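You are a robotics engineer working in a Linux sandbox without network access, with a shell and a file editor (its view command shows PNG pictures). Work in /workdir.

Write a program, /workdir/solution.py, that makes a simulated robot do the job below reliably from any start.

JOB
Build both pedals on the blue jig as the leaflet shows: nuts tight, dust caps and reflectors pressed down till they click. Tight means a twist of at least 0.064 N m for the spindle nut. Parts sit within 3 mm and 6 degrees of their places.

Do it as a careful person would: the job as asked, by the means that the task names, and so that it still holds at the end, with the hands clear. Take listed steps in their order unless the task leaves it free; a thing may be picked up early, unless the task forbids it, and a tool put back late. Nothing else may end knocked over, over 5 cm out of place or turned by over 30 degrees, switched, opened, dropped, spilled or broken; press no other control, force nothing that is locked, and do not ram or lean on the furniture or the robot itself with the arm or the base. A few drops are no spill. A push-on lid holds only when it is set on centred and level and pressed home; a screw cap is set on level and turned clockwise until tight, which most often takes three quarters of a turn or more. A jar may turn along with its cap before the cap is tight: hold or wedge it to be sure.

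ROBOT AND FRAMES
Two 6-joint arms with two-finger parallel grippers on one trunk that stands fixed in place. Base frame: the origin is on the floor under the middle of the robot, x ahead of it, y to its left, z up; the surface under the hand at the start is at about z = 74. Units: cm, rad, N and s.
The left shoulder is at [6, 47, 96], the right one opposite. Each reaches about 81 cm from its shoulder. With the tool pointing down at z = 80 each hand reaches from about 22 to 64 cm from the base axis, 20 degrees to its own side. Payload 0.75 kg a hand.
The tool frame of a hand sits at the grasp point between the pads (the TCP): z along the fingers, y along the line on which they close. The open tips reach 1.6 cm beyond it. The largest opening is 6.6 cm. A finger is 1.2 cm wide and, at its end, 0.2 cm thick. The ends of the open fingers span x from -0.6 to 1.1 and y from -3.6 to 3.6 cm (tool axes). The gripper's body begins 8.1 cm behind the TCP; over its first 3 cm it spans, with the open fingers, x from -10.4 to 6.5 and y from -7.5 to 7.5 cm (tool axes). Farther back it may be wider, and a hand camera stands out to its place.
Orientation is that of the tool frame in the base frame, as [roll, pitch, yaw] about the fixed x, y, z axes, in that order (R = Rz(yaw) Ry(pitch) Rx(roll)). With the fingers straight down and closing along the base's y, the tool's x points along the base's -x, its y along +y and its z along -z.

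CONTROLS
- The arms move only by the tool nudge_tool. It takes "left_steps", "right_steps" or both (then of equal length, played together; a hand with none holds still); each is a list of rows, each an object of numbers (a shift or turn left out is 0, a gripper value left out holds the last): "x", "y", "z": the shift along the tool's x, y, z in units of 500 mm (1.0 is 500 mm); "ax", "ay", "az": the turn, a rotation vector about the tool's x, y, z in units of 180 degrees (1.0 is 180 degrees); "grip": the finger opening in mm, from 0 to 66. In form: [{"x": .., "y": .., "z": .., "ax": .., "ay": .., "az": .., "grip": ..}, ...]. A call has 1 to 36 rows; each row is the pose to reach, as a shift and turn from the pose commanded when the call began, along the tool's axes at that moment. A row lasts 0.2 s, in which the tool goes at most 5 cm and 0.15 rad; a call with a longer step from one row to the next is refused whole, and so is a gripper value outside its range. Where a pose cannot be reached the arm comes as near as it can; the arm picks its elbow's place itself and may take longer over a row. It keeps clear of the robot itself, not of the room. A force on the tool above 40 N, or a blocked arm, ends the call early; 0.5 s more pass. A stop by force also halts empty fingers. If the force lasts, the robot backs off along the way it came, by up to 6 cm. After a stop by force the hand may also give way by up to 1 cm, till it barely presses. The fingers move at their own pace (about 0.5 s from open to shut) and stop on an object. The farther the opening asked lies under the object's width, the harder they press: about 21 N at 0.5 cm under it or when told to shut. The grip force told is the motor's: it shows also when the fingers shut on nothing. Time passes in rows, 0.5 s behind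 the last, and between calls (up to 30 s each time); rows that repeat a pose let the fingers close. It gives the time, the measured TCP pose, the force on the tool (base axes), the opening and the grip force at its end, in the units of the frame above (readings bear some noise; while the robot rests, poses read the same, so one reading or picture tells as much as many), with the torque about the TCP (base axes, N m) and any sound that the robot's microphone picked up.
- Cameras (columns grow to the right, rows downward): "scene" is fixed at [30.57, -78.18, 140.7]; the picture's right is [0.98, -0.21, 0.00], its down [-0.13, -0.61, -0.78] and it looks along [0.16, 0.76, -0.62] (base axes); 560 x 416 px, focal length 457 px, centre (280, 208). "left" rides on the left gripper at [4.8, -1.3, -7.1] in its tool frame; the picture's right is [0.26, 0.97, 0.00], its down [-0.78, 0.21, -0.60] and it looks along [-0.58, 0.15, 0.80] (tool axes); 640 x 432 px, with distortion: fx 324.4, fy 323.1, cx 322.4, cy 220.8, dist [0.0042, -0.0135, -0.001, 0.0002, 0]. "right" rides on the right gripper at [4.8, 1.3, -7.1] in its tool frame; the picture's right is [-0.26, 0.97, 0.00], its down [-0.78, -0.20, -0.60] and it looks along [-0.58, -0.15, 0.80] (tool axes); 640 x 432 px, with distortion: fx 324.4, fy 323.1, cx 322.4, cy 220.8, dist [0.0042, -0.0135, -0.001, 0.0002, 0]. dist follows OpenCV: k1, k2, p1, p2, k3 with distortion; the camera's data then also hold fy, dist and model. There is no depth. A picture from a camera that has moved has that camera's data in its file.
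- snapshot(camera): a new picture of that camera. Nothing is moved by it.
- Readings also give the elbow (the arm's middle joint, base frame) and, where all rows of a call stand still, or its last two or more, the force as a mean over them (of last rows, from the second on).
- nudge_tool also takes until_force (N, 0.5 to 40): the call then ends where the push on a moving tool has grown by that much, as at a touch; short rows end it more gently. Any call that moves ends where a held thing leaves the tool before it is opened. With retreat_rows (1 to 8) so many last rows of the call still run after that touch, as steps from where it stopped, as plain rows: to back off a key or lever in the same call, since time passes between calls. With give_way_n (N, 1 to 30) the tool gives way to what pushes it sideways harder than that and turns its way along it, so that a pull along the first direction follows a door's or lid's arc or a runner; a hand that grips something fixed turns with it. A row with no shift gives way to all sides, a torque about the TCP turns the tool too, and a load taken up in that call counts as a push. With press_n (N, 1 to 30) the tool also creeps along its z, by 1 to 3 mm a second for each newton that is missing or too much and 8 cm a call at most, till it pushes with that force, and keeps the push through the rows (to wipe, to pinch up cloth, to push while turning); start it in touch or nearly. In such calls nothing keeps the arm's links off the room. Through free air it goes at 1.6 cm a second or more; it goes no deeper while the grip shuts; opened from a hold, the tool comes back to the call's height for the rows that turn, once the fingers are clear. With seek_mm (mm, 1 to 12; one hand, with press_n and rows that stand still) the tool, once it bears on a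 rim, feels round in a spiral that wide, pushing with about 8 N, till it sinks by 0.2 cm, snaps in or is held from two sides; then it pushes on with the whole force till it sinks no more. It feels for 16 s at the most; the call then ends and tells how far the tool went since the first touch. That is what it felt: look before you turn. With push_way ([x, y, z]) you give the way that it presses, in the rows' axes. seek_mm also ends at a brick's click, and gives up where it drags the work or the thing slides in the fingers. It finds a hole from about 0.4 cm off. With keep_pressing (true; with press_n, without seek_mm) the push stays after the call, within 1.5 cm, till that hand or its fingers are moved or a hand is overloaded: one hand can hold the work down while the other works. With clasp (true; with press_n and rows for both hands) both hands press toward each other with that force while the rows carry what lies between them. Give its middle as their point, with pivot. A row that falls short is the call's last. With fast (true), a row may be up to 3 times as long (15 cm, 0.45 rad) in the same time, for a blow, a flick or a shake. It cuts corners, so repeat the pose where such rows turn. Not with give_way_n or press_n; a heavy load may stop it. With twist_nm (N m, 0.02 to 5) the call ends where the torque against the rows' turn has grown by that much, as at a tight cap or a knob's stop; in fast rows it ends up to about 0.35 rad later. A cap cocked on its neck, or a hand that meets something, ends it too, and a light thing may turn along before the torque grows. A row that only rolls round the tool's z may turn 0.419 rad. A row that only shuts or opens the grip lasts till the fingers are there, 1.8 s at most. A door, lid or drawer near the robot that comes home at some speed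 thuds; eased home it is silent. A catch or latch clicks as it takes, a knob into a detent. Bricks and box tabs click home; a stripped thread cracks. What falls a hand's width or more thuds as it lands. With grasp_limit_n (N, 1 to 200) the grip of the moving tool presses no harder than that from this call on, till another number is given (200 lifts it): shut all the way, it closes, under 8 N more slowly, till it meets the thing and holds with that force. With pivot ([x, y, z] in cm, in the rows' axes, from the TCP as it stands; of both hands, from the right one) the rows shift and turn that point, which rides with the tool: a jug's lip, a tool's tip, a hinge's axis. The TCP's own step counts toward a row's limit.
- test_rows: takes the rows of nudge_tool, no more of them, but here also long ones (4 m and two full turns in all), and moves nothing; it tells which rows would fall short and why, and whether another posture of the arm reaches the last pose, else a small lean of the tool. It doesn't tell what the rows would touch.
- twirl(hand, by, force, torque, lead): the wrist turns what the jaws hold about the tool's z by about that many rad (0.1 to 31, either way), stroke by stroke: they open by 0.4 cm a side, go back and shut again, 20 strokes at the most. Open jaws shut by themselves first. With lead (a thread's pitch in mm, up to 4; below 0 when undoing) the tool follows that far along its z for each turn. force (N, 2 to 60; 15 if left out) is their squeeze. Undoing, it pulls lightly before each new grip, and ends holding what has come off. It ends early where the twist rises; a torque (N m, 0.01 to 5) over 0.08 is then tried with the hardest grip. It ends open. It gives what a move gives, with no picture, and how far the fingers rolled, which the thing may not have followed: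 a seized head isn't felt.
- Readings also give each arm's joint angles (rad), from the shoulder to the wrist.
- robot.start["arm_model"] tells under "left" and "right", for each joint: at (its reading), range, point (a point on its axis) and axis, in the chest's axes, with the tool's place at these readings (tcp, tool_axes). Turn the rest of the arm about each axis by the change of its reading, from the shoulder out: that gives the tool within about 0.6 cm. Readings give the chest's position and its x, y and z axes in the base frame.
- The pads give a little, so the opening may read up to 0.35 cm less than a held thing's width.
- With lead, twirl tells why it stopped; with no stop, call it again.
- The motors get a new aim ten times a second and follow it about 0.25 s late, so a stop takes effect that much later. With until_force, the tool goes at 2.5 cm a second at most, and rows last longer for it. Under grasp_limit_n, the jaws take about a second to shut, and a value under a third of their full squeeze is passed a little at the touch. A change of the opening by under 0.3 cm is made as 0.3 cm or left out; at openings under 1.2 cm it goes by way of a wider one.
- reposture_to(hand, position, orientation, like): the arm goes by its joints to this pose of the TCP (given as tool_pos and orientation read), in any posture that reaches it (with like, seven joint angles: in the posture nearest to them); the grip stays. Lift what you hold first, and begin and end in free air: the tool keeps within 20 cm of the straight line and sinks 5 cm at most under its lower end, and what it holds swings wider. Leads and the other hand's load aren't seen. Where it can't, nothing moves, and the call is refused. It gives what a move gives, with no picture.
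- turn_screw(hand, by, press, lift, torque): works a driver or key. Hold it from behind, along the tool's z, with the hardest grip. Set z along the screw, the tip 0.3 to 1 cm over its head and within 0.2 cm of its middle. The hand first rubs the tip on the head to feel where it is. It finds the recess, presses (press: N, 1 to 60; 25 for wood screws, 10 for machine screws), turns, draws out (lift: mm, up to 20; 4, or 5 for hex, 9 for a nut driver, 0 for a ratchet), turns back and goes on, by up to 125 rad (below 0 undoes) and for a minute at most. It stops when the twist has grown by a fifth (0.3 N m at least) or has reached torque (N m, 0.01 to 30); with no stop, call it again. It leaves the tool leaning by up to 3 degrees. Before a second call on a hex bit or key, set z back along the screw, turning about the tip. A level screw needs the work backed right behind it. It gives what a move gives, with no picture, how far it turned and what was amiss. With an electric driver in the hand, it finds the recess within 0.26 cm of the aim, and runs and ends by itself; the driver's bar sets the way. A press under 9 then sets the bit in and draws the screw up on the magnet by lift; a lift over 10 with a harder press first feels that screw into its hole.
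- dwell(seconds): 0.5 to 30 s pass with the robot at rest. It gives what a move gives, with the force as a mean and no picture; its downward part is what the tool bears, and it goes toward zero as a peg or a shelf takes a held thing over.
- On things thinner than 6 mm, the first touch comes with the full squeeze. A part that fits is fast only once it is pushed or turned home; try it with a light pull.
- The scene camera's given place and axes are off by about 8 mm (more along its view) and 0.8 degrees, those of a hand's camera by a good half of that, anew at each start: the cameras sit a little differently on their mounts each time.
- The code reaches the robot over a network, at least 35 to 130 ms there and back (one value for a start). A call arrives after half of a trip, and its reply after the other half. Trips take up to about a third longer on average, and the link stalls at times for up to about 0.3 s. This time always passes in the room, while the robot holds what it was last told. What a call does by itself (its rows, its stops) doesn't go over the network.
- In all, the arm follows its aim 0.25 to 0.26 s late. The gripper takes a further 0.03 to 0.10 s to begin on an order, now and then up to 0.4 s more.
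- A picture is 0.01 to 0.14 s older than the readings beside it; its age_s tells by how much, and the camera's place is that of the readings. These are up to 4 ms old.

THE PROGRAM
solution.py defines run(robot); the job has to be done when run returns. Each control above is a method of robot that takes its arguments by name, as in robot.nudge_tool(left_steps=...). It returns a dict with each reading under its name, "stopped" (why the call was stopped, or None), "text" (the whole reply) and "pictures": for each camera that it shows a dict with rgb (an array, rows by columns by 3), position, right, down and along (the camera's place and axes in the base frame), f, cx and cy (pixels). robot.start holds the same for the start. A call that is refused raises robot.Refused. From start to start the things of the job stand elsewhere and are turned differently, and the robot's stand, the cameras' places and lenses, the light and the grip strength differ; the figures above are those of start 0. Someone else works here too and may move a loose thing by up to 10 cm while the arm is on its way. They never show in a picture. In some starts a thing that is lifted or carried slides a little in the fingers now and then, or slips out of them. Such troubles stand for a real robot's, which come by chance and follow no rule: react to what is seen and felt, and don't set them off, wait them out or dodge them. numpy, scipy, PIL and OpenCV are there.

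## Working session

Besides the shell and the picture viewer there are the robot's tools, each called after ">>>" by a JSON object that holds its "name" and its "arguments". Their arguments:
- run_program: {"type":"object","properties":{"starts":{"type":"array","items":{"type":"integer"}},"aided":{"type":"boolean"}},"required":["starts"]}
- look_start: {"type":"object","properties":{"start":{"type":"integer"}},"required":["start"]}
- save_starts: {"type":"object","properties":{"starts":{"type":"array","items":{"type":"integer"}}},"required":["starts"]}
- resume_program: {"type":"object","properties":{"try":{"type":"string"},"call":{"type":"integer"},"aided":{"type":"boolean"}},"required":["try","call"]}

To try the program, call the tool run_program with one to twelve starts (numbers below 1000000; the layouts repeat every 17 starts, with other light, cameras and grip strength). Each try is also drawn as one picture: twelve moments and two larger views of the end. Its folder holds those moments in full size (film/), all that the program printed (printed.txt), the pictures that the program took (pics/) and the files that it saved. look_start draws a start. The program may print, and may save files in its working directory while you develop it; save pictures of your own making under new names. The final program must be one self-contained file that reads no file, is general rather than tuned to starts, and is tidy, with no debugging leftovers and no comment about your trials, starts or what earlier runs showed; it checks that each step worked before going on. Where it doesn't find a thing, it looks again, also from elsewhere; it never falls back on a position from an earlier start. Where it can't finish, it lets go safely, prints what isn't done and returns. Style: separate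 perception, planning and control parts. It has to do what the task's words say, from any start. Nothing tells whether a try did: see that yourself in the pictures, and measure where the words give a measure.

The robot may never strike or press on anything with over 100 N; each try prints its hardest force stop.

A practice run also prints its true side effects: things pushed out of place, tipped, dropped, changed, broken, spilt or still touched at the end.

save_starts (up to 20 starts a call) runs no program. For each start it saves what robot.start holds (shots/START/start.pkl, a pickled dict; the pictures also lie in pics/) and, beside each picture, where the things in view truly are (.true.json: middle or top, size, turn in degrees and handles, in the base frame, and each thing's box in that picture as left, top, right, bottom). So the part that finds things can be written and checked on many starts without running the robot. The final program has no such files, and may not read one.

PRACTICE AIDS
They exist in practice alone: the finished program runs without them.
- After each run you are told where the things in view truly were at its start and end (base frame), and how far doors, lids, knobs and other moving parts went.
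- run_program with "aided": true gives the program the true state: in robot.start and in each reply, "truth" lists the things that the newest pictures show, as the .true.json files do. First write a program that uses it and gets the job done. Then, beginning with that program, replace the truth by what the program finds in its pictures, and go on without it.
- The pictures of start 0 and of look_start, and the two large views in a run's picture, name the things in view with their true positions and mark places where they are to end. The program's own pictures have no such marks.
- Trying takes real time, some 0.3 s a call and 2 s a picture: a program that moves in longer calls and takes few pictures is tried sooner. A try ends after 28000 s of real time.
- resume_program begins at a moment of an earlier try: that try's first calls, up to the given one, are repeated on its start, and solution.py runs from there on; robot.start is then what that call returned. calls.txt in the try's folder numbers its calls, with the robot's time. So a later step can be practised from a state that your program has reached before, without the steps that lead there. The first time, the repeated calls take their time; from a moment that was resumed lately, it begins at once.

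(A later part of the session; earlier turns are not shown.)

>>> {"name": "run_program", "arguments": {"starts": [0,1,2,3,4,5,6,7,8,9,10,11]}}

```text
start 0: the program ran to its end; ended at 1808 s after 730 calls; force stops 0; side effects: none; picture: runs/053_start0/film.png
truly, at the start (base frame, cm): pedal spindle middle [50.8, 17.9, 81.7], turned -96.0 degrees; dust seal middle [35.7, 19.4, 76.4], turned -96.0 degrees; inner bearing middle [36.3, 25.1, 76.5], turned -96.0 degrees; pedal body middle [55.4, 38.2, 79.8], turned -166.0 degrees; outer bearing middle [36.8, 30.9, 76.5], turned -96.0 degrees; spindle washer middle [37.4, 36.7, 76.4], turned -96.0 degrees; pedal spindle middle [64.0, -16.2, 81.7], turned -88.0 degrees; dust seal middle [48.8, -16.8, 76.4], turned -88.0 degrees; inner bearing middle [49.0, -22.6, 76.5], turned -88.0 degrees; pedal body middle [43.6, -5.1, 78.4], turned 61.0 degrees; outer bearing middle [49.2, -28.4, 76.5], turned -88.0 degrees; spindle washer middle [49.4, -34.2, 76.4], turned -88.0 degrees; spindle nut middle [42.9, 18.7, 76.6], turned -96.0 degrees; dust cap middle [45.2, 44.1, 75.0], turned 4.0 degrees; pedal reflector middle [44.0, 30.4, 78.5], turned -96.0 degrees; pedal reflector middle [44.6, 36.2, 78.5], turned -96.0 degrees
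truly, at the end (base frame, cm): pedal spindle middle [50.8, 17.9, 81.7], turned -96.0 degrees; dust seal middle [35.7, 19.4, 76.4], turned -96.0 degrees; inner bearing middle [36.3, 25.1, 76.5], turned -96.0 degrees; pedal body middle [55.4, 38.2, 79.8], turned -166.0 degrees; pedal spindle middle [54.0, -5.8, 81.5], turned -90.0 degrees; dust seal middle [54.0, -5.8, 77.6], turned -122.0 degrees; inner bearing middle [54.0, -5.8, 78.0], turned 19.0 degrees; pedal body middle [35.4, -42.0, 78.4], turned 83.0 degrees; spindle washer middle [49.1, -34.1, 76.4], turned -88.0 degrees; dust cap middle [45.2, 44.1, 75.0], turned 4.0 degrees; pedal reflector middle [44.0, 30.4, 78.5], turned -96.0 degrees; pedal reflector middle [44.6, 36.2, 78.5], turned -96.0 degrees; spindle nut middle [55.8, -16.5, 76.6], turned -88.0 degrees; dust cap middle [54.4, -41.9, 75.0], turned -5.0 degrees; pedal reflector middle [35.9, -37.7, 79.5], turned -97.0 degrees; pedal reflector middle [46.2, -11.4, 74.2], turned 174.0 degrees
Not done: the right pedal's reflector.

start 1: the program ran to its end; ended at 1053 s after 572 calls; force stops 0; side effects: none; picture: runs/053_start1/film.png
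truly, at the start (base frame, cm): pedal spindle middle [68.1, 23.3, 81.7], turned -74.0 degrees; dust seal middle [53.5, 19.2, 76.4], turned -74.0 degrees; inner bearing middle [51.9, 24.8, 76.5], turned -74.0 degrees; pedal body middle [38.6, 30.1, 78.4], turned -2.0 degrees; outer bearing middle [50.4, 30.4, 76.5], turned -74.0 degrees; pedal spindle middle [63.8, -21.8, 81.7], turned -93.0 degrees; dust seal middle [48.6, -20.9, 76.4], turned -93.0 degrees; inner bearing middle [48.3, -26.7, 76.5], turned -93.0 degrees; pedal body middle [38.2, -9.6, 78.4], turned -80.0 degrees; outer bearing middle [47.9, -32.5, 76.5], turned -93.0 degrees; spindle washer middle [47.6, -38.3, 76.4], turned -93.0 degrees; spindle nut middle [60.4, 21.2, 76.6], turned -74.0 degrees; dust cap middle [45.0, 5.4, 75.0], turned 13.0 degrees; pedal reflector middle [57.2, 32.5, 78.5], turned -74.0 degrees; pedal reflector middle [55.7, 38.1, 78.5], turned -74.0 degrees; spindle nut middle [55.8, -21.3, 76.6], turned -93.0 degrees
truly, at the end (base frame, cm): pedal spindle middle [68.1, 23.3, 81.7], turned -74.0 degrees; dust seal middle [53.5, 19.2, 76.4], turned -74.0 degrees; inner bearing middle [51.9, 24.8, 76.5], turned -74.0 degrees; pedal body middle [38.6, 30.1, 78.4], turned -2.0 degrees; pedal spindle middle [54.0, -5.8, 81.5], turned -91.0 degrees; dust seal middle [54.0, -5.7, 77.6], turned -150.0 degrees; pedal body middle [54.0, -5.7, 82.2], turned -89.0 degrees; outer bearing middle [54.0, -5.7, 86.4], turned -12.0 degrees; spindle washer middle [47.5, -38.2, 76.4], turned -94.0 degrees; spindle nut middle [60.4, 21.2, 76.6], turned -74.0 degrees; dust cap middle [45.0, 5.4, 75.0], turned 13.0 degrees; pedal reflector middle [57.2, 32.5, 78.5], turned -74.0 degrees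; pedal reflector middle [55.7, 38.1, 78.5], turned -74.0 degrees; spindle nut middle [55.8, -21.2, 76.6], turned -94.0 degrees; dust cap middle [63.7, 2.9, 75.0], turned -1.0 degrees; pedal reflector middle [54.1, -10.0, 83.3], turned 91.0 degrees
Both pedals are built.

start 2: the program ran to its end; ended at 804 s after 464 calls; force stops 0; side effects: none; picture: runs/053_start2/film.png
truly, at the start (base frame, cm): pedal spindle middle [60.6, 19.7, 81.7], turned -83.0 degrees; dust seal middle [45.5, 17.9, 76.4], turned -83.0 degrees; inner bearing middle [44.8, 23.7, 76.5], turned -83.0 degrees; pedal body middle [48.7, 10.3, 78.4], turned 106.0 degrees; outer bearing middle [44.2, 29.5, 76.5], turned -83.0 degrees; spindle washer middle [43.5, 35.2, 76.4], turned -83.0 degrees; pedal spindle middle [62.2, -18.8, 81.7], turned -84.0 degrees; dust seal middle [47.1, -20.5, 76.4], turned -84.0 degrees; inner bearing middle [47.8, -26.2, 76.5], turned -84.0 degrees; pedal body middle [39.5, -9.9, 78.4], turned 33.0 degrees; outer bearing middle [48.4, -32.0, 76.5], turned -84.0 degrees; spindle nut middle [52.6, 18.8, 76.6], turned -83.0 degrees; dust cap middle [65.6, 7.1, 75.0], turned -22.0 degrees; pedal reflector middle [51.3, 30.5, 78.5], turned -83.0 degrees; pedal reflector middle [50.6, 36.2, 78.5], turned -83.0 degrees; spindle nut middle [54.3, -19.7, 76.6], turned -84.0 degrees
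truly, at the end (base frame, cm): pedal spindle middle [60.6, 19.7, 81.7], turned -83.0 degrees; dust seal middle [45.5, 17.9, 76.4], turned -83.0 degrees; inner bearing middle [44.8, 23.7, 76.5], turned -83.0 degrees; pedal body middle [48.7, 10.3, 78.4], turned 106.0 degrees; outer bearing middle [44.2, 29.5, 76.5], turned -83.0 degrees; spindle washer middle [43.5, 35.2, 76.4], turned -83.0 degrees; pedal spindle middle [54.0, -5.8, 81.5], turned -90.0 degrees; pedal body middle [54.0, -5.8, 82.2], turned 153.0 degrees; outer bearing middle [54.0, -5.8, 86.4], turned 112.0 degrees; spindle washer middle [48.9, -37.3, 76.4], turned -85.0 degrees; spindle nut middle [52.6, 18.8, 76.6], turned -83.0 degrees; dust cap middle [65.6, 7.1, 75.0], turned -22.0 degrees; pedal reflector middle [51.3, 30.5, 78.5], turned -83.0 degrees; pedal reflector middle [50.6, 36.2, 78.5], turned -83.0 degrees; spindle nut middle [54.6, -19.4, 76.6], turned -85.0 degrees; dust cap middle [41.8, 4.7, 75.0], turned -5.0 degrees
Both pedals are built.

start 3: the program ran to its end; ended at 1230 s after 612 calls; force stops 0; side effects: none; picture: runs/053_start3/film.png
truly, at the start (base frame, cm): pedal spindle middle [67.4, 22.5, 81.7], turned -70.0 degrees; dust seal middle [53.1, 17.3, 76.4], turned -70.0 degrees; inner bearing middle [51.1, 22.8, 76.5], turned -70.0 degrees; pedal body middle [63.3, 0.9, 78.4], turned -170.0 degrees; outer bearing middle [49.1, 28.3, 76.5], turned -70.0 degrees; spindle washer middle [47.2, 33.7, 76.4], turned -70.0 degrees; pedal spindle middle [58.8, -20.4, 81.7], turned -87.0 degrees; dust seal middle [43.6, -21.1, 76.4], turned -87.0 degrees; inner bearing middle [43.9, -26.9, 76.5], turned -87.0 degrees; pedal body middle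 [45.6, -48.9, 78.4], turned 145.0 degrees; outer bearing middle [44.2, -32.7, 76.5], turned -87.0 degrees; spindle washer middle [44.5, -38.5, 76.4], turned -87.0 degrees; spindle nut middle [59.8, 19.8, 76.6], turned -70.0 degrees; dust cap middle [38.8, 36.1, 75.0], turned 31.0 degrees; pedal reflector middle [55.9, 30.9, 78.5], turned -70.0 degrees; pedal reflector middle [53.9, 36.3, 78.5], turned -70.0 degrees
truly, at the end (base frame, cm): pedal spindle middle [67.4, 22.5, 81.7], turned -70.0 degrees; dust seal middle [53.1, 17.3, 76.4], turned -70.0 degrees; pedal body middle [63.3, 0.9, 78.4], turned -170.0 degrees; pedal spindle middle [54.0, -10.8, 81.5], turned -91.0 degrees; dust seal middle [54.0, -10.8, 77.6], turned 174.0 degrees; pedal body middle [54.0, -10.7, 82.2], turned -94.0 degrees; outer bearing middle [54.0, -10.8, 86.4], turned 54.0 degrees; spindle washer middle [44.5, -38.4, 76.4], turned -87.0 degrees; pedal reflector middle [55.9, 30.9, 78.5], turned -70.0 degrees; spindle nut middle [50.9, -20.7, 76.6], turned -87.0 degrees; dust cap middle [40.8, -6.7, 75.0], turned -48.0 degrees; pedal reflector middle [54.3, -6.4, 83.4], turned -94.0 degrees; pedal reflector middle [53.7, -15.0, 83.3], turned -94.0 degrees; pedal parts board middle [52.1, -29.5, 76.2], turned -87.0 degrees
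Both pedals are built.

start 4: the program ran to its end; ended at 997 s after 511 calls; force stops 0; side effects: none; picture: runs/053_start4/film.png
truly, at the start (base frame, cm): pedal spindle middle [57.6, 22.6, 81.7], turned -105.0 degrees; dust seal middle [43.0, 26.5, 76.4], turned -105.0 degrees; inner bearing middle [44.5, 32.1, 76.5], turned -105.0 degrees; pedal body middle [67.6, 4.1, 78.4], turned 121.0 degrees; outer bearing middle [46.0, 37.7, 76.5], turned -105.0 degrees; spindle washer middle [47.5, 43.3, 76.4], turned -105.0 degrees; pedal spindle middle [64.0, -19.2, 81.7], turned -101.0 degrees; dust seal middle [49.0, -16.4, 76.4], turned -101.0 degrees; inner bearing middle [47.9, -22.1, 76.5], turned -101.0 degrees; pedal body middle [64.2, -34.1, 79.8], turned 47.0 degrees; outer bearing middle [46.9, -27.8, 76.5], turned -101.0 degrees; spindle washer middle [45.8, -33.5, 76.4], turned -101.0 degrees; spindle nut middle [49.9, 24.7, 76.6], turned -105.0 degrees; dust cap middle [38.5, 13.1, 75.0], turned 104.0 degrees; pedal reflector middle [53.0, 36.1, 78.5], turned -105.0 degrees; pedal reflector middle [54.5, 41.7, 78.5], turned -105.0 degrees
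truly, at the end (base frame, cm): pedal spindle middle [57.6, 22.6, 81.7], turned -105.0 degrees; dust seal middle [43.0, 26.5, 76.4], turned -105.0 degrees; inner bearing middle [44.5, 32.1, 76.5], turned -105.0 degrees; pedal body middle [67.6, 4.1, 78.4], turned 121.0 degrees; outer bearing middle [46.0, 37.7, 76.5], turned -105.0 degrees; spindle washer middle [47.5, 43.3, 76.4], turned -105.0 degrees; pedal spindle middle [54.0, -5.8, 81.5], turned -89.0 degrees; pedal body middle [54.0, -5.7, 82.2], turned 97.0 degrees; outer bearing middle [54.0, -5.8, 86.4], turned -11.0 degrees; spindle washer middle [45.5, -34.0, 76.4], turned -99.0 degrees; spindle nut middle [49.9, 24.7, 76.6], turned -105.0 degrees; dust cap middle [38.5, 13.1, 75.0], turned 104.0 degrees; pedal reflector middle [53.0, 36.1, 78.5], turned -105.0 degrees; pedal reflector middle [54.5, 41.7, 78.5], turned -105.0 degrees; spindle nut middle [55.4, -18.0, 76.6], turned -99.0 degrees; dust cap middle [38.1, -36.5, 75.0], turned 81.0 degrees
Both pedals are built.

start 5: the program ran to its end; ended at 652 s after 398 calls; force stops 0; side effects: none; picture: runs/053_start5/film.png
truly, at the start (base frame, cm): pedal spindle middle [65.3, 20.9, 81.7], turned -91.0 degrees; dust seal middle [50.1, 21.1, 76.4], turned -91.0 degrees; inner bearing middle [50.1, 26.9, 76.5], turned -91.0 degrees; pedal body middle [66.8, 38.7, 79.8], turned 150.0 degrees; outer bearing middle [50.2, 32.7, 76.5], turned -91.0 degrees; spindle washer middle [50.2, 38.5, 76.4], turned -91.0 degrees; pedal spindle middle [50.1, -15.8, 81.7], turned -96.0 degrees; dust seal middle [35.0, -14.2, 76.4], turned -96.0 degrees; inner bearing middle [34.4, -20.0, 76.5], turned -96.0 degrees; pedal body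 middle [38.5, -42.7, 75.1], turned -179.0 degrees; outer bearing middle [33.8, -25.7, 76.5], turned -96.0 degrees; spindle washer middle [33.2, -31.5, 76.4], turned -96.0 degrees; spindle nut middle [57.3, 21.0, 76.6], turned -91.0 degrees; dust cap middle [40.3, 27.4, 75.0], turned -63.0 degrees; pedal reflector middle [57.4, 32.8, 78.5], turned -91.0 degrees; pedal reflector middle [57.4, 38.6, 78.5], turned -91.0 degrees
truly, at the end (base frame, cm): pedal spindle middle [65.3, 20.9, 81.7], turned -91.0 degrees; pedal body middle [66.8, 38.7, 79.8], turned 150.0 degrees; pedal spindle middle [54.0, -5.8, 81.5], turned -90.0 degrees; pedal body middle [54.0, -5.7, 82.2], turned -89.0 degrees; outer bearing middle [54.0, -5.8, 86.4], turned -5.0 degrees; dust cap middle [40.3, 27.4, 75.0], turned -63.0 degrees; pedal reflector middle [57.4, 32.8, 78.5], turned -91.0 degrees; pedal reflector middle [57.4, 38.6, 78.5], turned -91.0 degrees; spindle nut middle [42.1, -14.9, 76.6], turned -96.0 degrees; dust cap middle [59.1, -27.4, 75.0], turned 118.0 degrees; pedal reflector middle [54.0, -1.5, 83.4], turned -89.0 degrees; pedal reflector middle [54.0, -10.0, 83.3], turned -89.0 degrees; pedal parts board middle [42.0, -23.7, 76.2], turned -96.0 degrees
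Both pedals are built.

start 6: the program ran to its end; ended at 1480 s after 946 calls; force stops 0; side effects: none; picture: runs/053_start6/film.png
truly, at the start (base frame, cm): pedal spindle middle [50.3, 19.9, 81.7], turned -97.0 degrees; dust seal middle [35.2, 21.7, 76.4], turned -97.0 degrees; inner bearing middle [36.0, 27.5, 76.5], turned -97.0 degrees; pedal body middle [69.4, 21.3, 78.4], turned 95.0 degrees; outer bearing middle [36.7, 33.2, 76.5], turned -97.0 degrees; spindle washer middle [37.4, 39.0, 76.4], turned -97.0 degrees; pedal spindle middle [52.2, -17.3, 81.7], turned -72.0 degrees; dust seal middle [37.7, -21.9, 76.4], turned -72.0 degrees; inner bearing middle [39.5, -27.5, 76.5], turned -72.0 degrees; pedal body middle [56.8, -23.3, 79.8], turned 32.0 degrees; outer bearing middle [41.2, -33.0, 76.5], turned -72.0 degrees; spindle washer middle [43.0, -38.5, 76.4], turned -72.0 degrees; spindle nut middle [42.4, 20.8, 76.6], turned -97.0 degrees; dust cap middle [45.4, 3.5, 75.0], turned -179.0 degrees; pedal reflector middle [43.8, 32.5, 78.5], turned -97.0 degrees; pedal reflector middle [44.5, 38.3, 78.5], turned -97.0 degrees
truly, at the end (base frame, cm): dust seal middle [35.2, 21.7, 76.4], turned -97.0 degrees; inner bearing middle [36.0, 27.5, 76.5], turned -97.0 degrees; pedal body middle [69.4, 21.3, 78.4], turned 95.0 degrees; outer bearing middle [36.7, 33.2, 76.5], turned -97.0 degrees; pedal spindle middle [54.0, -5.8, 81.5], turned -92.0 degrees; dust seal middle [54.0, -5.8, 77.6], turned 162.0 degrees; pedal body middle [54.0, -5.7, 82.2], turned 98.0 degrees; outer bearing middle [54.0, -5.8, 86.4], turned 67.0 degrees; spindle washer middle [43.0, -38.4, 76.4], turned -72.0 degrees; dust cap middle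 [45.4, 3.5, 75.0], turned -179.0 degrees; spindle nut middle [44.6, -19.7, 76.6], turned -72.0 degrees; dust cap middle [51.5, -10.6, 75.4], turned 53.0 degrees; pedal reflector middle [53.4, -1.5, 83.4], turned -82.0 degrees; pedal reflector middle [54.6, -10.0, 83.3], turned 98.0 degrees; pedal parts board middle [44.3, 29.5, 76.2], turned -97.0 degrees; pedal parts board middle [48.0, -27.9, 76.2], turned -72.0 degrees
Both pedals are built.

start 7: the program ran to its end; ended at 1229 s after 463 calls; force stops 2, the hardest at 47 N; side effects: pd reflector1 is still touched; picture: runs/053_start7/film.png
truly, at the start (base frame, cm): pedal spindle middle [63.8, 16.9, 81.7], turned -97.0 degrees; dust seal middle [48.7, 18.7, 76.4], turned -97.0 degrees; inner bearing middle [49.4, 24.5, 76.5], turned -97.0 degrees; pedal body middle [50.5, 46.3, 78.4], turned -74.0 degrees; outer bearing middle [50.1, 30.3, 76.5], turned -97.0 degrees; spindle washer middle [50.8, 36.0, 76.4], turned -97.0 degrees; pedal spindle middle [65.9, -14.3, 81.7], turned -91.0 degrees; dust seal middle [50.7, -14.1, 76.4], turned -91.0 degrees; inner bearing middle [50.6, -19.9, 76.5], turned -91.0 degrees; pedal body middle [55.3, -40.2, 78.4], turned 56.0 degrees; outer bearing middle [50.5, -25.7, 76.5], turned -91.0 degrees; spindle washer middle [50.5, -31.5, 76.4], turned -91.0 degrees; spindle nut middle [55.9, 17.9, 76.6], turned -97.0 degrees; dust cap middle [40.9, 16.4, 75.0], turned -35.0 degrees; pedal reflector middle [57.3, 29.6, 78.5], turned -97.0 degrees; pedal reflector middle [58.0, 35.4, 78.5], turned -97.0 degrees
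truly, at the end (base frame, cm): pedal spindle middle [63.8, 16.9, 81.7], turned -97.0 degrees; dust seal middle [48.7, 18.7, 76.4], turned -97.0 degrees; inner bearing middle [49.4, 24.5, 76.5], turned -97.0 degrees; pedal body middle [50.5, 46.3, 78.4], turned -74.0 degrees; outer bearing middle [50.1, 30.3, 76.5], turned -97.0 degrees; spindle washer middle [50.8, 36.0, 76.4], turned -97.0 degrees; pedal spindle middle [54.0, -5.8, 81.5], turned -90.0 degrees; pedal body middle [54.1, -5.8, 82.2], turned 63.0 degrees; outer bearing middle [54.0, -5.8, 86.4], turned -44.0 degrees; spindle washer middle [50.5, -31.4, 76.4], turned -91.0 degrees; spindle nut middle [55.9, 17.9, 76.6], turned -97.0 degrees; dust cap middle [40.9, 16.4, 75.0], turned -35.0 degrees; pedal reflector middle [57.3, 29.6, 78.5], turned -97.0 degrees; pedal reflector middle [58.0, 35.4, 78.5], turned -97.0 degrees; spindle nut middle [58.1, -14.2, 76.6], turned -91.0 degrees; dust cap middle [61.4, 5.1, 75.0], turned -65.0 degrees
Not done: the right pedal's reflector, the right pedal's reflector.

start 8: the program ran to its end; ended at 645 s after 391 calls; force stops 0; side effects: none; picture: runs/053_start8/film.png
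truly, at the start (base frame, cm): pedal spindle middle [50.4, 10.6, 81.7], turned -89.0 degrees; dust seal middle [35.2, 10.5, 76.4], turned -89.0 degrees; inner bearing middle [35.2, 16.3, 76.5], turned -89.0 degrees; pedal body middle [46.0, 31.8, 79.8], turned 174.0 degrees; outer bearing middle [35.1, 22.1, 76.5], turned -89.0 degrees; spindle washer middle [35.1, 27.9, 76.4], turned -89.0 degrees; pedal spindle middle [55.4, -26.6, 81.7], turned -96.0 degrees; dust seal middle [40.3, -24.9, 76.4], turned -96.0 degrees; inner bearing middle [39.6, -30.7, 76.5], turned -96.0 degrees; pedal body middle [56.0, -53.3, 78.4], turned 166.0 degrees; outer bearing middle [39.0, -36.4, 76.5], turned -96.0 degrees; spindle washer middle [38.4, -42.2, 76.4], turned -96.0 degrees; spindle nut middle [42.4, 10.5, 76.6], turned -89.0 degrees; dust cap middle [45.4, -1.0, 75.0], turned -67.0 degrees; pedal reflector middle [42.3, 22.3, 78.5], turned -89.0 degrees; pedal reflector middle [42.3, 28.1, 78.5], turned -89.0 degrees
truly, at the end (base frame, cm): pedal spindle middle [50.4, 10.6, 81.7], turned -89.0 degrees; dust seal middle [35.2, 10.5, 76.4], turned -89.0 degrees; inner bearing middle [35.2, 16.3, 76.5], turned -89.0 degrees; outer bearing middle [35.1, 22.1, 76.5], turned -89.0 degrees; pedal spindle middle [54.0, -15.8, 81.5], turned -90.0 degrees; dust seal middle [54.0, -15.8, 77.6], turned -135.0 degrees; pedal body middle [54.0, -15.7, 82.2], turned -89.0 degrees; outer bearing middle [54.0, -15.8, 86.4], turned -10.0 degrees; spindle washer middle [38.6, -42.3, 76.4], turned -96.0 degrees; spindle nut middle [42.4, 10.5, 76.6], turned -89.0 degrees; dust cap middle [45.4, -1.0, 75.0], turned -67.0 degrees; spindle nut middle [47.5, -25.8, 76.6], turned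 -96.0 degrees; pedal reflector middle [54.1, -20.0, 83.3], turned 91.0 degrees; pedal parts board middle [47.4, -34.6, 76.2], turned -96.0 degrees; pedal parts board middle [43.2, 19.3, 76.2], turned -89.0 degrees
Both pedals are built.

start 9: the program ran to its end; ended at 1109 s after 562 calls; force stops 1, the hardest at 40 N; side effects: none; picture: runs/053_start9/film.png
truly, at the start (base frame, cm): pedal spindle middle [62.6, 19.7, 81.7], turned -79.0 degrees; dust seal middle [47.7, 16.8, 76.4], turned -79.0 degrees; inner bearing middle [46.6, 22.5, 76.5], turned -79.0 degrees; pedal body middle [71.0, 23.5, 78.4], turned -94.0 degrees; outer bearing middle [45.5, 28.2, 76.5], turned -79.0 degrees; pedal spindle middle [61.8, -21.0, 81.7], turned -95.0 degrees; dust seal middle [46.7, -19.8, 76.4], turned -95.0 degrees; inner bearing middle [46.2, -25.5, 76.5], turned -95.0 degrees; pedal body middle [63.4, -8.4, 78.4], turned -120.0 degrees; outer bearing middle [45.7, -31.3, 76.5], turned -95.0 degrees; spindle washer middle [45.2, -37.1, 76.4], turned -95.0 degrees; spindle nut middle [54.7, 18.1, 76.6], turned -79.0 degrees; dust cap middle [50.4, 11.3, 75.4], turned 107.0 degrees; pedal reflector middle [52.5, 29.7, 78.5], turned -79.0 degrees; pedal reflector middle [51.4, 35.4, 78.5], turned -79.0 degrees; spindle nut middle [53.9, -20.4, 76.6], turned -95.0 degrees
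truly, at the end (base frame, cm): pedal spindle middle [62.6, 19.7, 81.7], turned -79.0 degrees; dust seal middle [47.7, 16.8, 76.4], turned -79.0 degrees; inner bearing middle [46.6, 22.5, 76.5], turned -79.0 degrees; pedal body middle [71.0, 23.5, 78.4], turned -94.0 degrees; pedal spindle middle [54.0, -5.8, 81.5], turned -89.0 degrees; dust seal middle [54.1, -5.8, 77.6], turned -129.0 degrees; pedal body middle [54.1, -5.9, 82.2], turned -17.0 degrees; outer bearing middle [54.0, -5.8, 86.4], turned 132.0 degrees; spindle washer middle [45.2, -37.3, 76.4], turned -95.0 degrees; dust cap middle [50.4, 11.3, 75.4], turned 107.0 degrees; pedal reflector middle [52.5, 29.7, 78.5], turned -79.0 degrees; pedal reflector middle [51.4, 35.4, 78.5], turned -79.0 degrees; spindle nut middle [53.8, -20.5, 76.6], turned -95.0 degrees; dust cap middle [42.4, 2.2, 75.0], turned -13.0 degrees; pedal reflector middle [58.2, -7.1, 83.4], turned 163.0 degrees; pedal reflector middle [50.0, -4.6, 83.3], turned 163.0 degrees
Both pedals are built.

start 10: the program ran to its end; ended at 1477 s after 863 calls; force stops 0; side effects: none; picture: runs/053_start10/film.png
truly, at the start (base frame, cm): pedal spindle middle [54.5, 17.4, 81.7], turned -88.0 degrees; dust seal middle [39.3, 16.9, 76.4], turned -88.0 degrees; inner bearing middle [39.1, 22.7, 76.5], turned -88.0 degrees; pedal body middle [49.5, 12.4, 76.8], turned -176.0 degrees; outer bearing middle [38.9, 28.5, 76.5], turned -88.0 degrees; spindle washer middle [38.7, 34.2, 76.4], turned -88.0 degrees; pedal spindle middle [62.7, -25.7, 81.7], turned -78.0 degrees; dust seal middle [47.9, -29.0, 76.4], turned -78.0 degrees; inner bearing middle [49.1, -34.7, 76.5], turned -78.0 degrees; pedal body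 middle [67.6, -41.8, 79.8], turned -131.0 degrees; outer bearing middle [50.4, -40.4, 76.5], turned -78.0 degrees; spindle washer middle [51.6, -46.0, 76.4], turned -78.0 degrees; spindle nut middle [46.5, 17.1, 76.6], turned -88.0 degrees; dust cap middle [69.6, 30.8, 75.0], turned -156.0 degrees; pedal reflector middle [46.1, 28.9, 78.5], turned -88.0 degrees; pedal reflector middle [45.8, 34.7, 78.5], turned -88.0 degrees
truly, at the end (base frame, cm): pedal spindle middle [54.5, 17.4, 81.7], turned -88.0 degrees; pedal body middle [49.5, 12.4, 76.8], turned -176.0 degrees; pedal spindle middle [54.0, -10.8, 81.5], turned -90.0 degrees; dust seal middle [54.0, -10.8, 77.6], turned -179.0 degrees; pedal body middle [54.1, -10.9, 82.2], turned -37.0 degrees; outer bearing middle [54.0, -10.8, 86.4], turned -42.0 degrees; spindle washer middle [51.3, -45.6, 76.4], turned -80.0 degrees; dust cap middle [69.6, 30.8, 75.0], turned -156.0 degrees; pedal reflector middle [46.1, 28.9, 78.5], turned -88.0 degrees; pedal reflector middle [45.8, 34.7, 78.5], turned -88.0 degrees; spindle nut middle [57.4, -26.3, 75.7], turned -38.0 degrees; dust cap middle [38.2, -34.4, 75.0], turned -98.0 degrees; pedal reflector middle [57.5, -13.5, 83.4], turned 143.0 degrees; pedal reflector middle [50.6, -8.3, 83.3], turned -37.0 degrees; pedal parts board middle [47.0, 25.9, 76.2], turned -88.0 degrees; pedal parts board middle [57.4, -35.7, 76.2], turned -78.0 degrees
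Both pedals are built.

start 11: the program ran to its end; ended at 733 s after 428 calls; force stops 0; side effects: none; picture: runs/053_start11/film.png
truly, at the start (base frame, cm): pedal spindle middle [67.7, 23.3, 81.7], turned -86.0 degrees; dust seal middle [52.5, 22.2, 76.4], turned -86.0 degrees; inner bearing middle [52.1, 28.0, 76.5], turned -86.0 degrees; pedal body middle [40.2, 18.9, 78.4], turned 113.0 degrees; outer bearing middle [51.6, 33.7, 76.5], turned -86.0 degrees; spindle washer middle [51.2, 39.5, 76.4], turned -86.0 degrees; pedal spindle middle [60.4, -14.6, 81.7], turned -95.0 degrees; dust seal middle [45.3, -13.3, 76.4], turned -95.0 degrees; inner bearing middle [44.8, -19.1, 76.5], turned -95.0 degrees; pedal body middle [37.9, -25.2, 78.4], turned 59.0 degrees; outer bearing middle [44.3, -24.9, 76.5], turned -95.0 degrees; spindle washer middle [43.8, -30.6, 76.4], turned -95.0 degrees; spindle nut middle [59.7, 22.7, 76.6], turned -86.0 degrees; dust cap middle [57.2, 48.7, 75.0], turned 86.0 degrees; pedal reflector middle [58.8, 34.5, 78.5], turned -86.0 degrees; pedal reflector middle [58.3, 40.3, 78.5], turned -86.0 degrees
truly, at the end (base frame, cm): pedal spindle middle [67.7, 23.3, 81.7], turned -86.0 degrees; dust seal middle [52.5, 22.2, 76.4], turned -86.0 degrees; inner bearing middle [52.1, 28.0, 76.5], turned -86.0 degrees; pedal body middle [40.2, 18.9, 78.4], turned 113.0 degrees; outer bearing middle [51.6, 33.7, 76.5], turned -86.0 degrees; spindle washer middle [51.2, 39.5, 76.4], turned -86.0 degrees; pedal spindle middle [54.0, -0.8, 81.5], turned -87.0 degrees; dust seal middle [54.0, -0.8, 77.6], turned -17.0 degrees; pedal body middle [54.1, -0.8, 82.2], turned -48.0 degrees; outer bearing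 middle [54.0, -0.8, 86.4], turned -119.0 degrees; spindle nut middle [59.7, 22.7, 76.6], turned -86.0 degrees; dust cap middle [57.2, 48.7, 75.0], turned 86.0 degrees; pedal reflector middle [58.8, 34.5, 78.5], turned -86.0 degrees; pedal reflector middle [58.3, 40.3, 78.5], turned -86.0 degrees; spindle nut middle [52.5, -13.8, 76.6], turned -95.0 degrees; dust cap middle [70.5, -25.1, 75.0], turned 62.0 degrees
Both pedals are built.
```

```bash
cd /workdir; for s in 0 1 2 3 4 5 6 7 8 9 10 11; do echo "== $s"; awk '/DROP/{f=1} f' runs/053_start$s/log.txt | grep "MISHAP\|thud\|DRAG\|SET_DOWN\|PICK\|DROP\|INSERT\|snap\|STOP\|SWEEP" | grep -v "neither hand\|lies out of reach\|left the fingers" | awk '{ $1=""; print substr($0,1,34) }' | sed 's/ MISHAP the/!/; s/reflector/r/; s/ heard//; s/ right//; s/ left/L/; s/DROP r held.*/DROP/' | uniq -c | awk '{c=$1; $1=""; printf "%s%s;", $0, (c>1? "x"c : "")}'; echo; done
```

```text
== 0
 DROP; PICK; INSERT; snap; PICK; thud; DROP; DRAG r free [ 50.3; thud; PICK; INSERT; thud; ! r is not in it; DRAG r free [ 58.9; DRAG r free [ 59.5; DRAG r free [62.6 -; SWEEP; PICK; SET_DOWN; PICK; INSERT; thud; ! r is not in it; DRAG r free [ 55.2; SWEEPx2; DRAG r free [ 55.2; DRAG r free [ 55.1; DRAG r free [ 54.8;
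== 1
 DROP; SWEEP; PICK; ! fingers missed the ref; PICK; SET_DOWN; PICK; INSERT; snap; SWEEP; PICK; thud, thud; DROP; SWEEP; PICK; MISHAP something keeps the finger; PICK; MISHAP something keeps the finger; SWEEP; PICK; INSERT; snap;
== 2
 DROP; PICK; INSERT; snap; SWEEP; PICK; DROP; SWEEP; PICK; SET_DOWN; PICKL; INSERTL; snap;
== 3
 DROP; PICK; ! fingers missed the ref; MISHAP no grasp takes the reflect; PICK; ! fingers missed the ref; MISHAP no grasp takes the reflect; SWEEP; PICK; SET_DOWN; PICK; INSERT; snap; SWEEP; PICK; thud; DROP; SWEEP; PICK; INSERT; snap;
== 4
 DROP; SWEEP; PICK; ! fingers missed the ref; PICK; SET_DOWN; PICK; INSERT; snap; SWEEP; PICK; thud; DROP; SWEEP; PICK; INSERT; snap;
== 5
 DROP; PICK; INSERT; snap; PICK; DROP; PICK; INSERT; snap;
== 6
 DROP; PICK; INSERT; snap; PICK; DROP; SWEEP; PICK; SET_DOWN; PICK; INSERT; snap;
== 7
 DROP; MISHAP no grasp takes the reflectx2; STOP stopped in row 25 (right han; ! arm was stopped; MISHAP no grasp takes the reflectx3; STOP stopped in row 23 (right han; ! arm was stopped; PICK; thud; DROP; SWEEP; MISHAP no grasp takes the reflect; PICK; INSERT; MISHAP no free way leads there; SET_DOWN; MISHAP no free way leads there; INSERT; MISHAP no free way leads there; SET_DOWN; MISHAP no free way leads there; INSERT; MISHAP no free way leads there; SET_DOWN; MISHAP no free way leads there; INSERT; MISHAP no free way leads there; SET_DOWN; MISHAP no free way leads there; SET_DOWN; MISHAP no free way leads there; SET_DOWN; MISHAP no free way leads there; SET_DOWN; MISHAP no free way leads there; SET_DOWN; MISHAP no free way leads there; SET_DOWN; MISHAP no free way leads there; SET_DOWN; MISHAP no free way leads there; SET_DOWN; MISHAP no free way leads there; SET_DOWN; MISHAP no free way leads there; SET_DOWN; MISHAP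 no free way leads there; SET_DOWN; MISHAP no free way leads there; SET_DOWN; MISHAP no free way leads there; SET_DOWN; MISHAP no free way leads there;
== 8
 DROP; PICK; INSERT; snap; PICK; thud; DROP; PICK; INSERT; snap;
== 9
 DROP; PICK; STOP stopped in row 1 (right hand; INSERT; ! fingertips slid off th; snap; SWEEP; PICK; thud, thud; DROP; DRAG r free [ 50.8x2; PICK; SET_DOWN; MISHAP no grasp takes the reflect; SWEEP; ! arm was stopped; SWEEP; ! arm was stopped; SWEEPx4; PICK; INSERT; snap;
== 10
 DROP; PICK; INSERT; snap; PICK; thud; DROP; DRAG r free [ 56.5; SWEEP; PICK; ! fingers missed the ref; PICK; MISHAP something keeps the finger; DRAG r free [ 56.5; PICK; ! fingers missed the ref; PICK; ! fingers missed the ref; DRAG r free [ 56.1; PICK; INSERT; snap;
== 11
 DROP; SWEEPL; SWEEP; PICK; INSERT; snap; SWEEP; PICK; DROP; snap;
```

```bash
cd /workdir; awk '/DROP/{f=1} f' runs/053_start7/log.txt | grep -v "  look\|settled\|neither hand\|  track" | cut -c1-170 | head -n 75
```

```text
#266 DROP reflector held [53.9 -1.6 92.8] tilt 1 yaw 88 13 17
#266 MISHAP the reflector has left the fingers
#266 PRINT Mishap: the reflector has left the fingers.
#266 == BUILD the right pedal's reflector t=404 cpu=154
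#271 confirms False reflector ['refle 0.01/81'] presence 0.03
#271 confirms False reflector ['refle 0.09/80'] presence 0.06
#271 FIND reflector lost [53.9 -1.6 92.8] tilt 1 yaw 88
#279 leads [array([60.7, -4.4, 74.2]), array([56.8, 13.4, 74.6])]
#288 spot True reflector free [60.7 -4.3 74.2] tilt 91 yaw 164 [(282, 'refle 0.96/98'), (285, 'tray 0.92/167'), (288, 'refle 0.97/151')]
#288 MISHAP the reflector lies out of reach
#288 MISHAP the reflector lies out of reach
#288 MISHAP the reflector lies out of reach
#288 MISHAP the reflector lies out of reach
#288 MISHAP the reflector lies out of reach
#288 MISHAP the reflector lies out of reach
#288 MISHAP the reflector lies out of reach
#288 MISHAP the reflector lies out of reach
#288 MISHAP the reflector lies out of reach
#288 MISHAP the reflector lies out of reach
#288 MISHAP the reflector lies out of reach
#288 MISHAP the reflector lies out of reach
#288 MISHAP the reflector lies out of reach
#288 MISHAP no grasp takes the reflector to its place
#288 PRINT Mishap: no grasp takes the reflector to its place.
#288 == BUILD the right pedal's reflector t=486 cpu=231
#288 FIND reflector lost [60.7 -4.3 74.2] tilt 91 yaw 164
#296 leads [array([60.6, -4.2, 74.2]), array([ 51.3, -10.4,  75.3]), array([60.7, 13. , 75. ])]
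#305 spot True reflector free [60.7 -4.3 74.2] tilt 90 yaw 116 [(299, 'refle 0.94/102'), (302, 'refle 0.83/103'), (305, 'refle 0.95/97')]
#305 MISHAP the reflector lies out of reach
#305 MISHAP the reflector lies out of reach
#305 MISHAP the reflector lies out of reach
#305 MISHAP the reflector lies out of reach
#305 MISHAP the reflector lies out of reach
#305 MISHAP the reflector lies out of reach
#305 MISHAP the reflector lies out of reach
#305 MISHAP the reflector lies out of reach
#305 MISHAP the reflector lies out of reach
#305 MISHAP the reflector lies out of reach
#305 MISHAP the reflector lies out of reach
#305 MISHAP the reflector lies out of reach
#305 MISHAP the reflector lies out of reach
#305 MISHAP no grasp takes the reflector to its place
#305 PRINT Mishap: no grasp takes the reflector to its place.
#305 == BUILD the right pedal's reflector t=572 cpu=303
#305 FIND reflector lost [60.7 -4.3 74.2] tilt 90 yaw 116
#314 leads [array([60.7, -4.3, 74.2]), array([55. , -9. , 78.6]), array([52.2, -2.3, 80.5])]
#316 STOP stopped in row 25 (right hand): the force on the tool passed its limit at 44 N (the readings are from after the stop); the commanded pose is now the measured on
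#317 MISHAP the right arm was stopped
#322 spot True reflector free [60.7 -4.3 74.2] tilt 90 yaw 166 [(319, 'refle 0.95/95'), (322, 'refle 0.95/99')]
#322 MISHAP the reflector lies out of reach
#322 MISHAP the reflector lies out of reach
#322 MISHAP the reflector lies out of reach
#322 MISHAP the reflector lies out of reach
#322 MISHAP the reflector lies out of reach
#322 MISHAP the reflector lies out of reach
#322 MISHAP the reflector lies out of reach
#322 MISHAP the reflector lies out of reach
#322 MISHAP the reflector lies out of reach
#322 MISHAP the reflector lies out of reach
#322 MISHAP the reflector lies out of reach
#322 MISHAP the reflector lies out of reach
#322 MISHAP the reflector lies out of reach
#322 MISHAP no grasp takes the reflector to its place
#322 PRINT Mishap: no grasp takes the reflector to its place.
#322 == BUILD the right pedal's reflector t=672 cpu=367
#322 FIND reflector lost [60.7 -4.3 74.2] tilt 90 yaw 166
#331 leads [array([60.6, -4.1, 74.2]), array([51.8, -2.8, 80. ]), array([55. , -9.8, 78.1])]
#339 spot True reflector free [60.7 -4.3 74.2] tilt 91 yaw 144 [(334, 'refle 0.67/6'), (336, 'refle 0.97/158'), (339, 'refle 0.96/97')]
#339 MISHAP the reflector lies out of reach
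#339 MISHAP the reflector lies out of reach
#339 MISHAP the reflector lies out of reach
#339 MISHAP the reflector lies out of reach
#339 MISHAP the reflector lies out of reach
#339 MISHAP the reflector lies out of reach
#339 MISHAP the reflector lies out of reach
```

```bash
cd /workdir; awk '/DROP/{n++} n>=2' runs/053_start0/log.txt | grep -v "  look\|settled\|neither hand\|  track\|out of reach" | cut -c1-170 | head -n 75
```

```text
#336 DROP reflector held [53.7 -9.7 93.7] tilt 1 yaw 90 12 16
#336 MISHAP the reflector has left the fingers
#336 PRINT Mishap: the reflector has left the fingers.
#336 == BUILD the right pedal's reflector t=536 cpu=189
#340 confirms False reflector ['refle 0.06/73'] presence 0.06
#340 confirms False reflector ['refle 0.03/90'] presence 0.03
#340 FIND reflector lost [53.7 -9.7 93.7] tilt 1 yaw 90
#348 leads [array([ 50.5, -11.8,  74.6]), array([53.1, 11.2, 74.7])]
#357 spot True reflector free [ 50.3 -12.   74.2] tilt 89 yaw -97 [(351, 'refle 0.92/110'), (354, 'refle 0.89/56'), (357, 'refle 0.67/40')]
#357 DRAG right reflector free [ 50.3 -12.   74.2] tilt 89 yaw -97 az -20 lean 44 at [ 49.8 -11.8  75.8] by [-6.93  4.    0.  ]
#358   grip 0 gap 2.02 N 21.5 Fz 1.4 tz -0.05
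#366 dragged F [ 3.7  4.7 -1.9]
#366 FIND reflector lost [43.4 -8.  74.2] tilt 89 yaw -97
#371 heard thud
#375 leads [array([42.2, -8.4, 74.2]), array([ 35.3, -41.2,  74.7])]
#383 spot True reflector free [42.3 -8.4 74.2] tilt 90 yaw -4 [(378, 'refle 0.78/136'), (380, 'refle 0.95/103'), (383, 'refle 0.82/110')]
#383 plan 16.2 right final pt [0.  0.  3.2] skew 0 way 0 az -9 lean -30 at [41.3 -8.2 75.1] -> az 90 lean 60 at [ 53.7 -10.9  88.3]
#384 INSPECT right
#386 spot True reflector free [42.2 -8.5 74.5] tilt 85 yaw -122 [(386, 'refle 0.93/131')]
#386 plan 15.5 right final pt [0.  0.  3.2] skew 0 way 0 az -21 lean -40 at [41.1 -8.2 75.2] -> az 90 lean 45 at [ 53.7 -10.6  88.5]
#386 PICK right
#401   grip 0 gap 1.29 N 20.9 Fz 1.6 tz -0.05
#403 plan 13.0 right final pt [0.  0.  3.2] skew 0 way 0 az -13 lean -41 at [41.7 -7.7 78.5] -> az 92 lean 44 at [ 53.7 -11.1  88.2]
#403 INSERT right
#405 WATCH left  off 14 elev 25 apart 13.8 clear 10.4 az -24 lean 29 at [34.7 -5.1 96.8]
#413  feel [ 0.89 -0.02] h 8.82 up -0.00 F [ 6.2  2.9 -1.9]
#416  sunk to 5.83 F [ 0.9 -0.5  1.3]
#418  feel [ 1.83 -1.39] h 5.76 up -0.00 F [ 0.9 -0.5  1.3]
#420 heard thud
#420   grip 2.2800000000000002 gap 2.3 N 0.1 Fz -1.7 tz -0.02
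#422 confirms False reflector ['refle 0.00/52'] presence 0.16
#424 confirms False reflector ['refle 0.01/49'] presence 0.17
#424 MISHAP the reflector is not in its place
#424 PRINT Mishap: the reflector is not in its place.
#424 == BUILD the right pedal's reflector t=798 cpu=326
#429 confirms False reflector ['refle 0.06/54'] presence 0.20
#429 confirms False reflector ['refle 0.02/89'] presence 0.16
#429 FIND reflector lost [ 53.7 -10.   83.5] tilt 0 yaw 90
#437 leads [array([ 59. , -11. ,  74.3]), array([ 35.1, -39.5,  77.1])]
#444 spot True reflector free [ 58.9 -10.4  74.8] tilt 89 yaw 85 [(440, 'refle 0.52/83'), (442, 'refle 0.75/91'), (444, 'refle 0.78/90')]
#444 DRAG right reflector free [ 58.9 -10.4  74.8] tilt 89 yaw 85 az 70 lean 44 at [ 58.7 -10.8  77.1] by [4. 0. 0.]
#445   grip 0 gap 0.0 N 16.7 Fz -0.4 tz -0.02
#456 dragged F [ 5.7  2.6 -3.6]
#456 FIND reflector lost [ 62.9 -10.4  74.8] tilt 89 yaw 85
#464 leads [array([ 59.4, -10.9,  74.2]), array([ 44.6, -23.5,  77.2])]
#471 spot True reflector free [ 59.5 -10.7  74.3] tilt 91 yaw -102 [(467, 'refle 0.96/105'), (469, 'refle 0.68/110'), (471, 'refle 0.69/110')]
#471 DRAG right reflector free [ 59.5 -10.7  74.3] tilt 91 yaw -102 az 60 lean 34 at [ 56.3 -11.1  76.1] by [3.86 1.04 0.  ]
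#472   grip 0 gap 0.0 N 16.4 Fz -1.2 tz -0.07
#484 dragged F [ 5.6  3.7 -3.8]
#484 FIND reflector lost [63.4 -9.7 74.3] tilt 91 yaw -102
#492 leads [array([62.6, -9.1, 74.2]), array([ 68.3, -23.2,  74.8])]
#499 spot True reflector free [62.6 -9.1 74.2] tilt 90 yaw -116 [(495, 'refle 0.96/101'), (497, 'refle 0.95/99'), (499, 'refle 0.96/100')]
#499 DRAG right reflector free [62.6 -9.1 74.2] tilt 90 yaw -116 az 70 lean 34 at [59.5 -9.7 75.9] by [4. 0. 0.]
#500   grip 0 gap 0.0 N 16.3 Fz -0.4 tz -0.03
#512 dragged F [ 9.5  4.1 -3.9]
#512 FIND reflector lost [66.6 -9.1 74.2] tilt 90 yaw -117
#520 leads [array([66. , -7.9, 74.2]), array([ 57.7, -12.2,  74.6])]
#527 spot True reflector free [66.  -7.9 74.2] tilt 91 yaw -166 [(523, 'refle 0.97/105'), (525, 'refle 0.97/98'), (527, 'refle 0.96/111')]
#527 SWEEP right
#529   grip 0 gap 0.0 N 16.3 Fz 0.5 tz 0.05
#535 swept by -15 body built [53.6 -5.7 82.2] tilt 0 yaw 75
#535 plan 65.6 right REST pt [0.  0.  3.2] skew 45 way 0 az 52 lean 44 at [65.7 -8.4 75.2] -> az 105 lean 45 at [ 48.2 -48.5  75.3]
#535 INSPECT right
#537 spot True reflector free [66.  -7.9 74.2] tilt 91 yaw 143 [(537, 'refle 0.97/113')]
#537 plan 67.0 right REST pt [0.  0.  3.2] skew 45 way 0 az 53 lean 45 at [65.7 -8.4 75.2] -> az 105 lean 45 at [ 48.2 -48.5  75.3]
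#537 PICK right
#550   grip 0 gap 1.29 N 21.4 Fz 3.1 tz -0.06
#552 plan 56.6 right REST pt [0.  0.  3.2] skew 45 way 0 az 53 lean 46 at [66.2 -7.9 78.9] -> az 78 lean 47 at [ 48. -48.  76.]
#552 SET_DOWN right
#561   grip 2.2800000000000002 gap 2.3 N 0.2 Fz 1.5 tz -0.08
#563 spot True reflector free [ 48.  -47.6  74.2] tilt 91 yaw -98 [(563, 'refle 0.96/97')]
#563 plan 16.1 right final pt [0.  0.  3.2] skew 0 way 0 az -100 lean -31 at [ 48.2 -46.7  75.1] -> az 75 lean 60 at [ 52.3 -10.8  88.3]
#563 INSPECT right
#565 spot True reflector free [ 48.1 -47.5  74.3] tilt 89 yaw 79 [(565, 'refle 0.97/173')]
#565 plan 16.1 right final pt [0.  0.  3.2] skew 0 way 0 az -100 lean -29 at [ 48.2 -46.6  75.2] -> az 75 lean 60 at [ 52.3 -10.8  88.3]
```

```bash
cd /workdir; awk '/DROP/{n++} n>=2' runs/053_start7/log.txt | grep -v "  look\|settled\|neither hand\|  track\|out of reach" | cut -c1-190 | head -n 36; grep -n "STOP" -B3 -A2 runs/053_start7/log.txt runs/053_start9/log.txt | cut -c1-220; ls runs/053_start7/ck
```

```text
#393 DROP reflector held [ 53.5 -10.2  91.4] tilt 0 yaw 88 13 16
#393 MISHAP the reflector has left the fingers
#393 PRINT Mishap: the reflector has left the fingers.
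#393 == BUILD the right pedal's reflector t=1001 cpu=522
#397 confirms False reflector ['refle 0.26/39'] presence 0.35
#397 confirms False reflector ['refle 0.09/77'] presence 0.05
#397 FIND reflector lost [ 53.5 -10.2  91.4] tilt 0 yaw 88
#405 leads [array([ 53.9, -12.4,  75.6]), array([58. , -6.1, 75.2])]
#414 spot True reflector free [ 53.9 -12.5  75.6] tilt 90 yaw -43 [(408, 'refle 0.88/113'), (411, 'refle 0.80/73'), (414, 'refle 0.96/117')]
#414 SWEEP right
#416   grip 0 gap 0.0 N 26.2 Fz 1.0 tz -0.04
#424 swept by -60 body built [53.9 -6.  82.1] tilt 0 yaw 62
#424 plan 19.4 right final pt [0.  0.  3.2] skew 0 way 0 az 91 lean -30 at [ 53.9 -13.5  76.5] -> az 62 lean 60 at [ 51.5 -10.6  88.2]
#424 INSPECT right
#426 spot True reflector free [ 53.9 -12.6  75.9] tilt 86 yaw -6 [(426, 'refle 0.92/138')]
#426 MISHAP no grasp takes the reflector to its place
#426 PRINT Mishap: no grasp takes the reflector to its place.
#426 == BUILD the right pedal's reflector t=1117 cpu=557
#426 FIND reflector lost [ 53.9 -12.6  75.9] tilt 86 yaw -6
#434 leads [array([ 53.8, -12.5,  75.8])]
#441 spot True reflector free [ 53.9 -12.5  75.6] tilt 90 yaw -70 [(436, 'refle 0.69/118'), (439, 'refle 0.91/80'), (441, 'refle 0.85/111')]
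#441 plan 19.2 right final pt [0.  0.  3.2] skew 0 way 0 az 92 lean -30 at [ 53.9 -13.5  76.5] -> az 62 lean 60 at [ 51.5 -10.6  88.2]
#441 INSPECT right
#443 spot True reflector free [ 53.9 -12.6  75.7] tilt 89 yaw -78 [(443, 'refle 0.89/177')]
#443 plan 19.5 right final pt [0.  0.  3.2] skew 0 way 0 az 91 lean -29 at [ 53.9 -13.5  76.6] -> az 62 lean 60 at [ 51.5 -10.6  88.2]
#443 PICK right
#460   grip 0 gap 1.29 N 32.6 Fz 4.1 tz 0.03
#462 plan 15.1 right final pt [0.  0.  3.2] skew 0 way 0 az 89 lean -26 at [ 54.  -13.2  79.5] -> az 62 lean 56 at [ 51.4 -11.   88.3]
#462 INSERT right
#462 MISHAP no free way leads there
#462 SET_DOWN right
#462 MISHAP no free way leads there
#462 PRINT Mishap: no free way leads there.
#462 == BUILD the right pedal's reflector t=1213 cpu=590
#462 plan 15.1 right final pt [0.  0.  3.2] skew 0 way 0 az 89 lean -26 at [ 54.  -13.2  79.5] -> az 62 lean 56 at [ 51.4 -11.   88.3]
#462 INSERT right
runs/053_start7/log.txt-298-#311   look right jig 0.53/727 tray 0.85/445 tray 0.91/176
runs/053_start7/log.txt-299-#314   look left jig 0.51/771 tray 0.95/57 tray 0.89/313
runs/053_start7/log.txt-300-#314 leads [array([60.7, -4.3, 74.2]), array([55. , -9. , 78.6]), array([52.2, -2.3, 80.5])]
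runs/053_start7/log.txt:301:#316 STOP stopped in row 25 (right hand): the force on the tool passed its limit at 44 N (the readings are from after the stop); the commanded pose is now the measured one
runs/053_start7/log.txt-302-#317 MISHAP the right arm was stopped
runs/053_start7/log.txt-303-#319   look right jig 0.42/822 tray 0.86/212 tray 0.97/113
--
runs/053_start7/log.txt-376-#365 leads [array([60.7, -4.3, 74.2]), array([ 54.7, -12.8,  78.4]), array([53.1, -4.2, 77.3])]
runs/053_start7/log.txt-377-#368   look right jig 0.47/857 tray 0.92/100 tray 0.97/110
runs/053_start7/log.txt-378-#371   look left jig 0.42/788 tray 0.89/237
runs/053_start7/log.txt:379:#373 STOP stopped in row 23 (right hand): the force on the tool passed its limit at 47 N (the readings are from after the stop); the commanded pose is now the measured one
runs/053_start7/log.txt-380-#374 MISHAP the right arm was stopped
runs/053_start7/log.txt-381-#374 spot True reflector free [60.7 -4.3 74.2] tilt 90 yaw -165 [(368, 'refle 0.96/118'), (371, 'refle 0.94/103')]
--
runs/053_start9/log.txt-244-#268   look right jig 0.85/127 tray 0.74/130 tray 0.94/121
runs/053_start9/log.txt-245-#268   track reflector 0.81/95 reflector free [ 58.4 -12.5  74.2] tilt 90 yaw -149
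runs/053_start9/log.txt-246-#274   settled [2.21 0.25 2.94] F [-2.9 -1.5  8.6]
runs/053_start9/log.txt:247:#275 STOP stopped in row 1 (right hand): the force on the tool passed its limit at 40 N (the readings are from after the stop); the commanded pose is now the measured one
runs/053_start9/log.txt-248-#276   grip 0 gap 1.29 N 20.9 Fz 4.8 tz 0.01
runs/053_start9/log.txt-249-#278   track reflector 0.63/163 (array([-1.48, -0.01,  3.8 ]), array([  0.18, 136.89,   0.1 ]))
103.pkl
138.pkl
210.pkl
246.pkl
266.pkl
27.pkl
288.pkl
305.pkl
322.pkl
339.pkl
356.pkl
393.pkl
426.pkl
462.pkl
64.pkl
```

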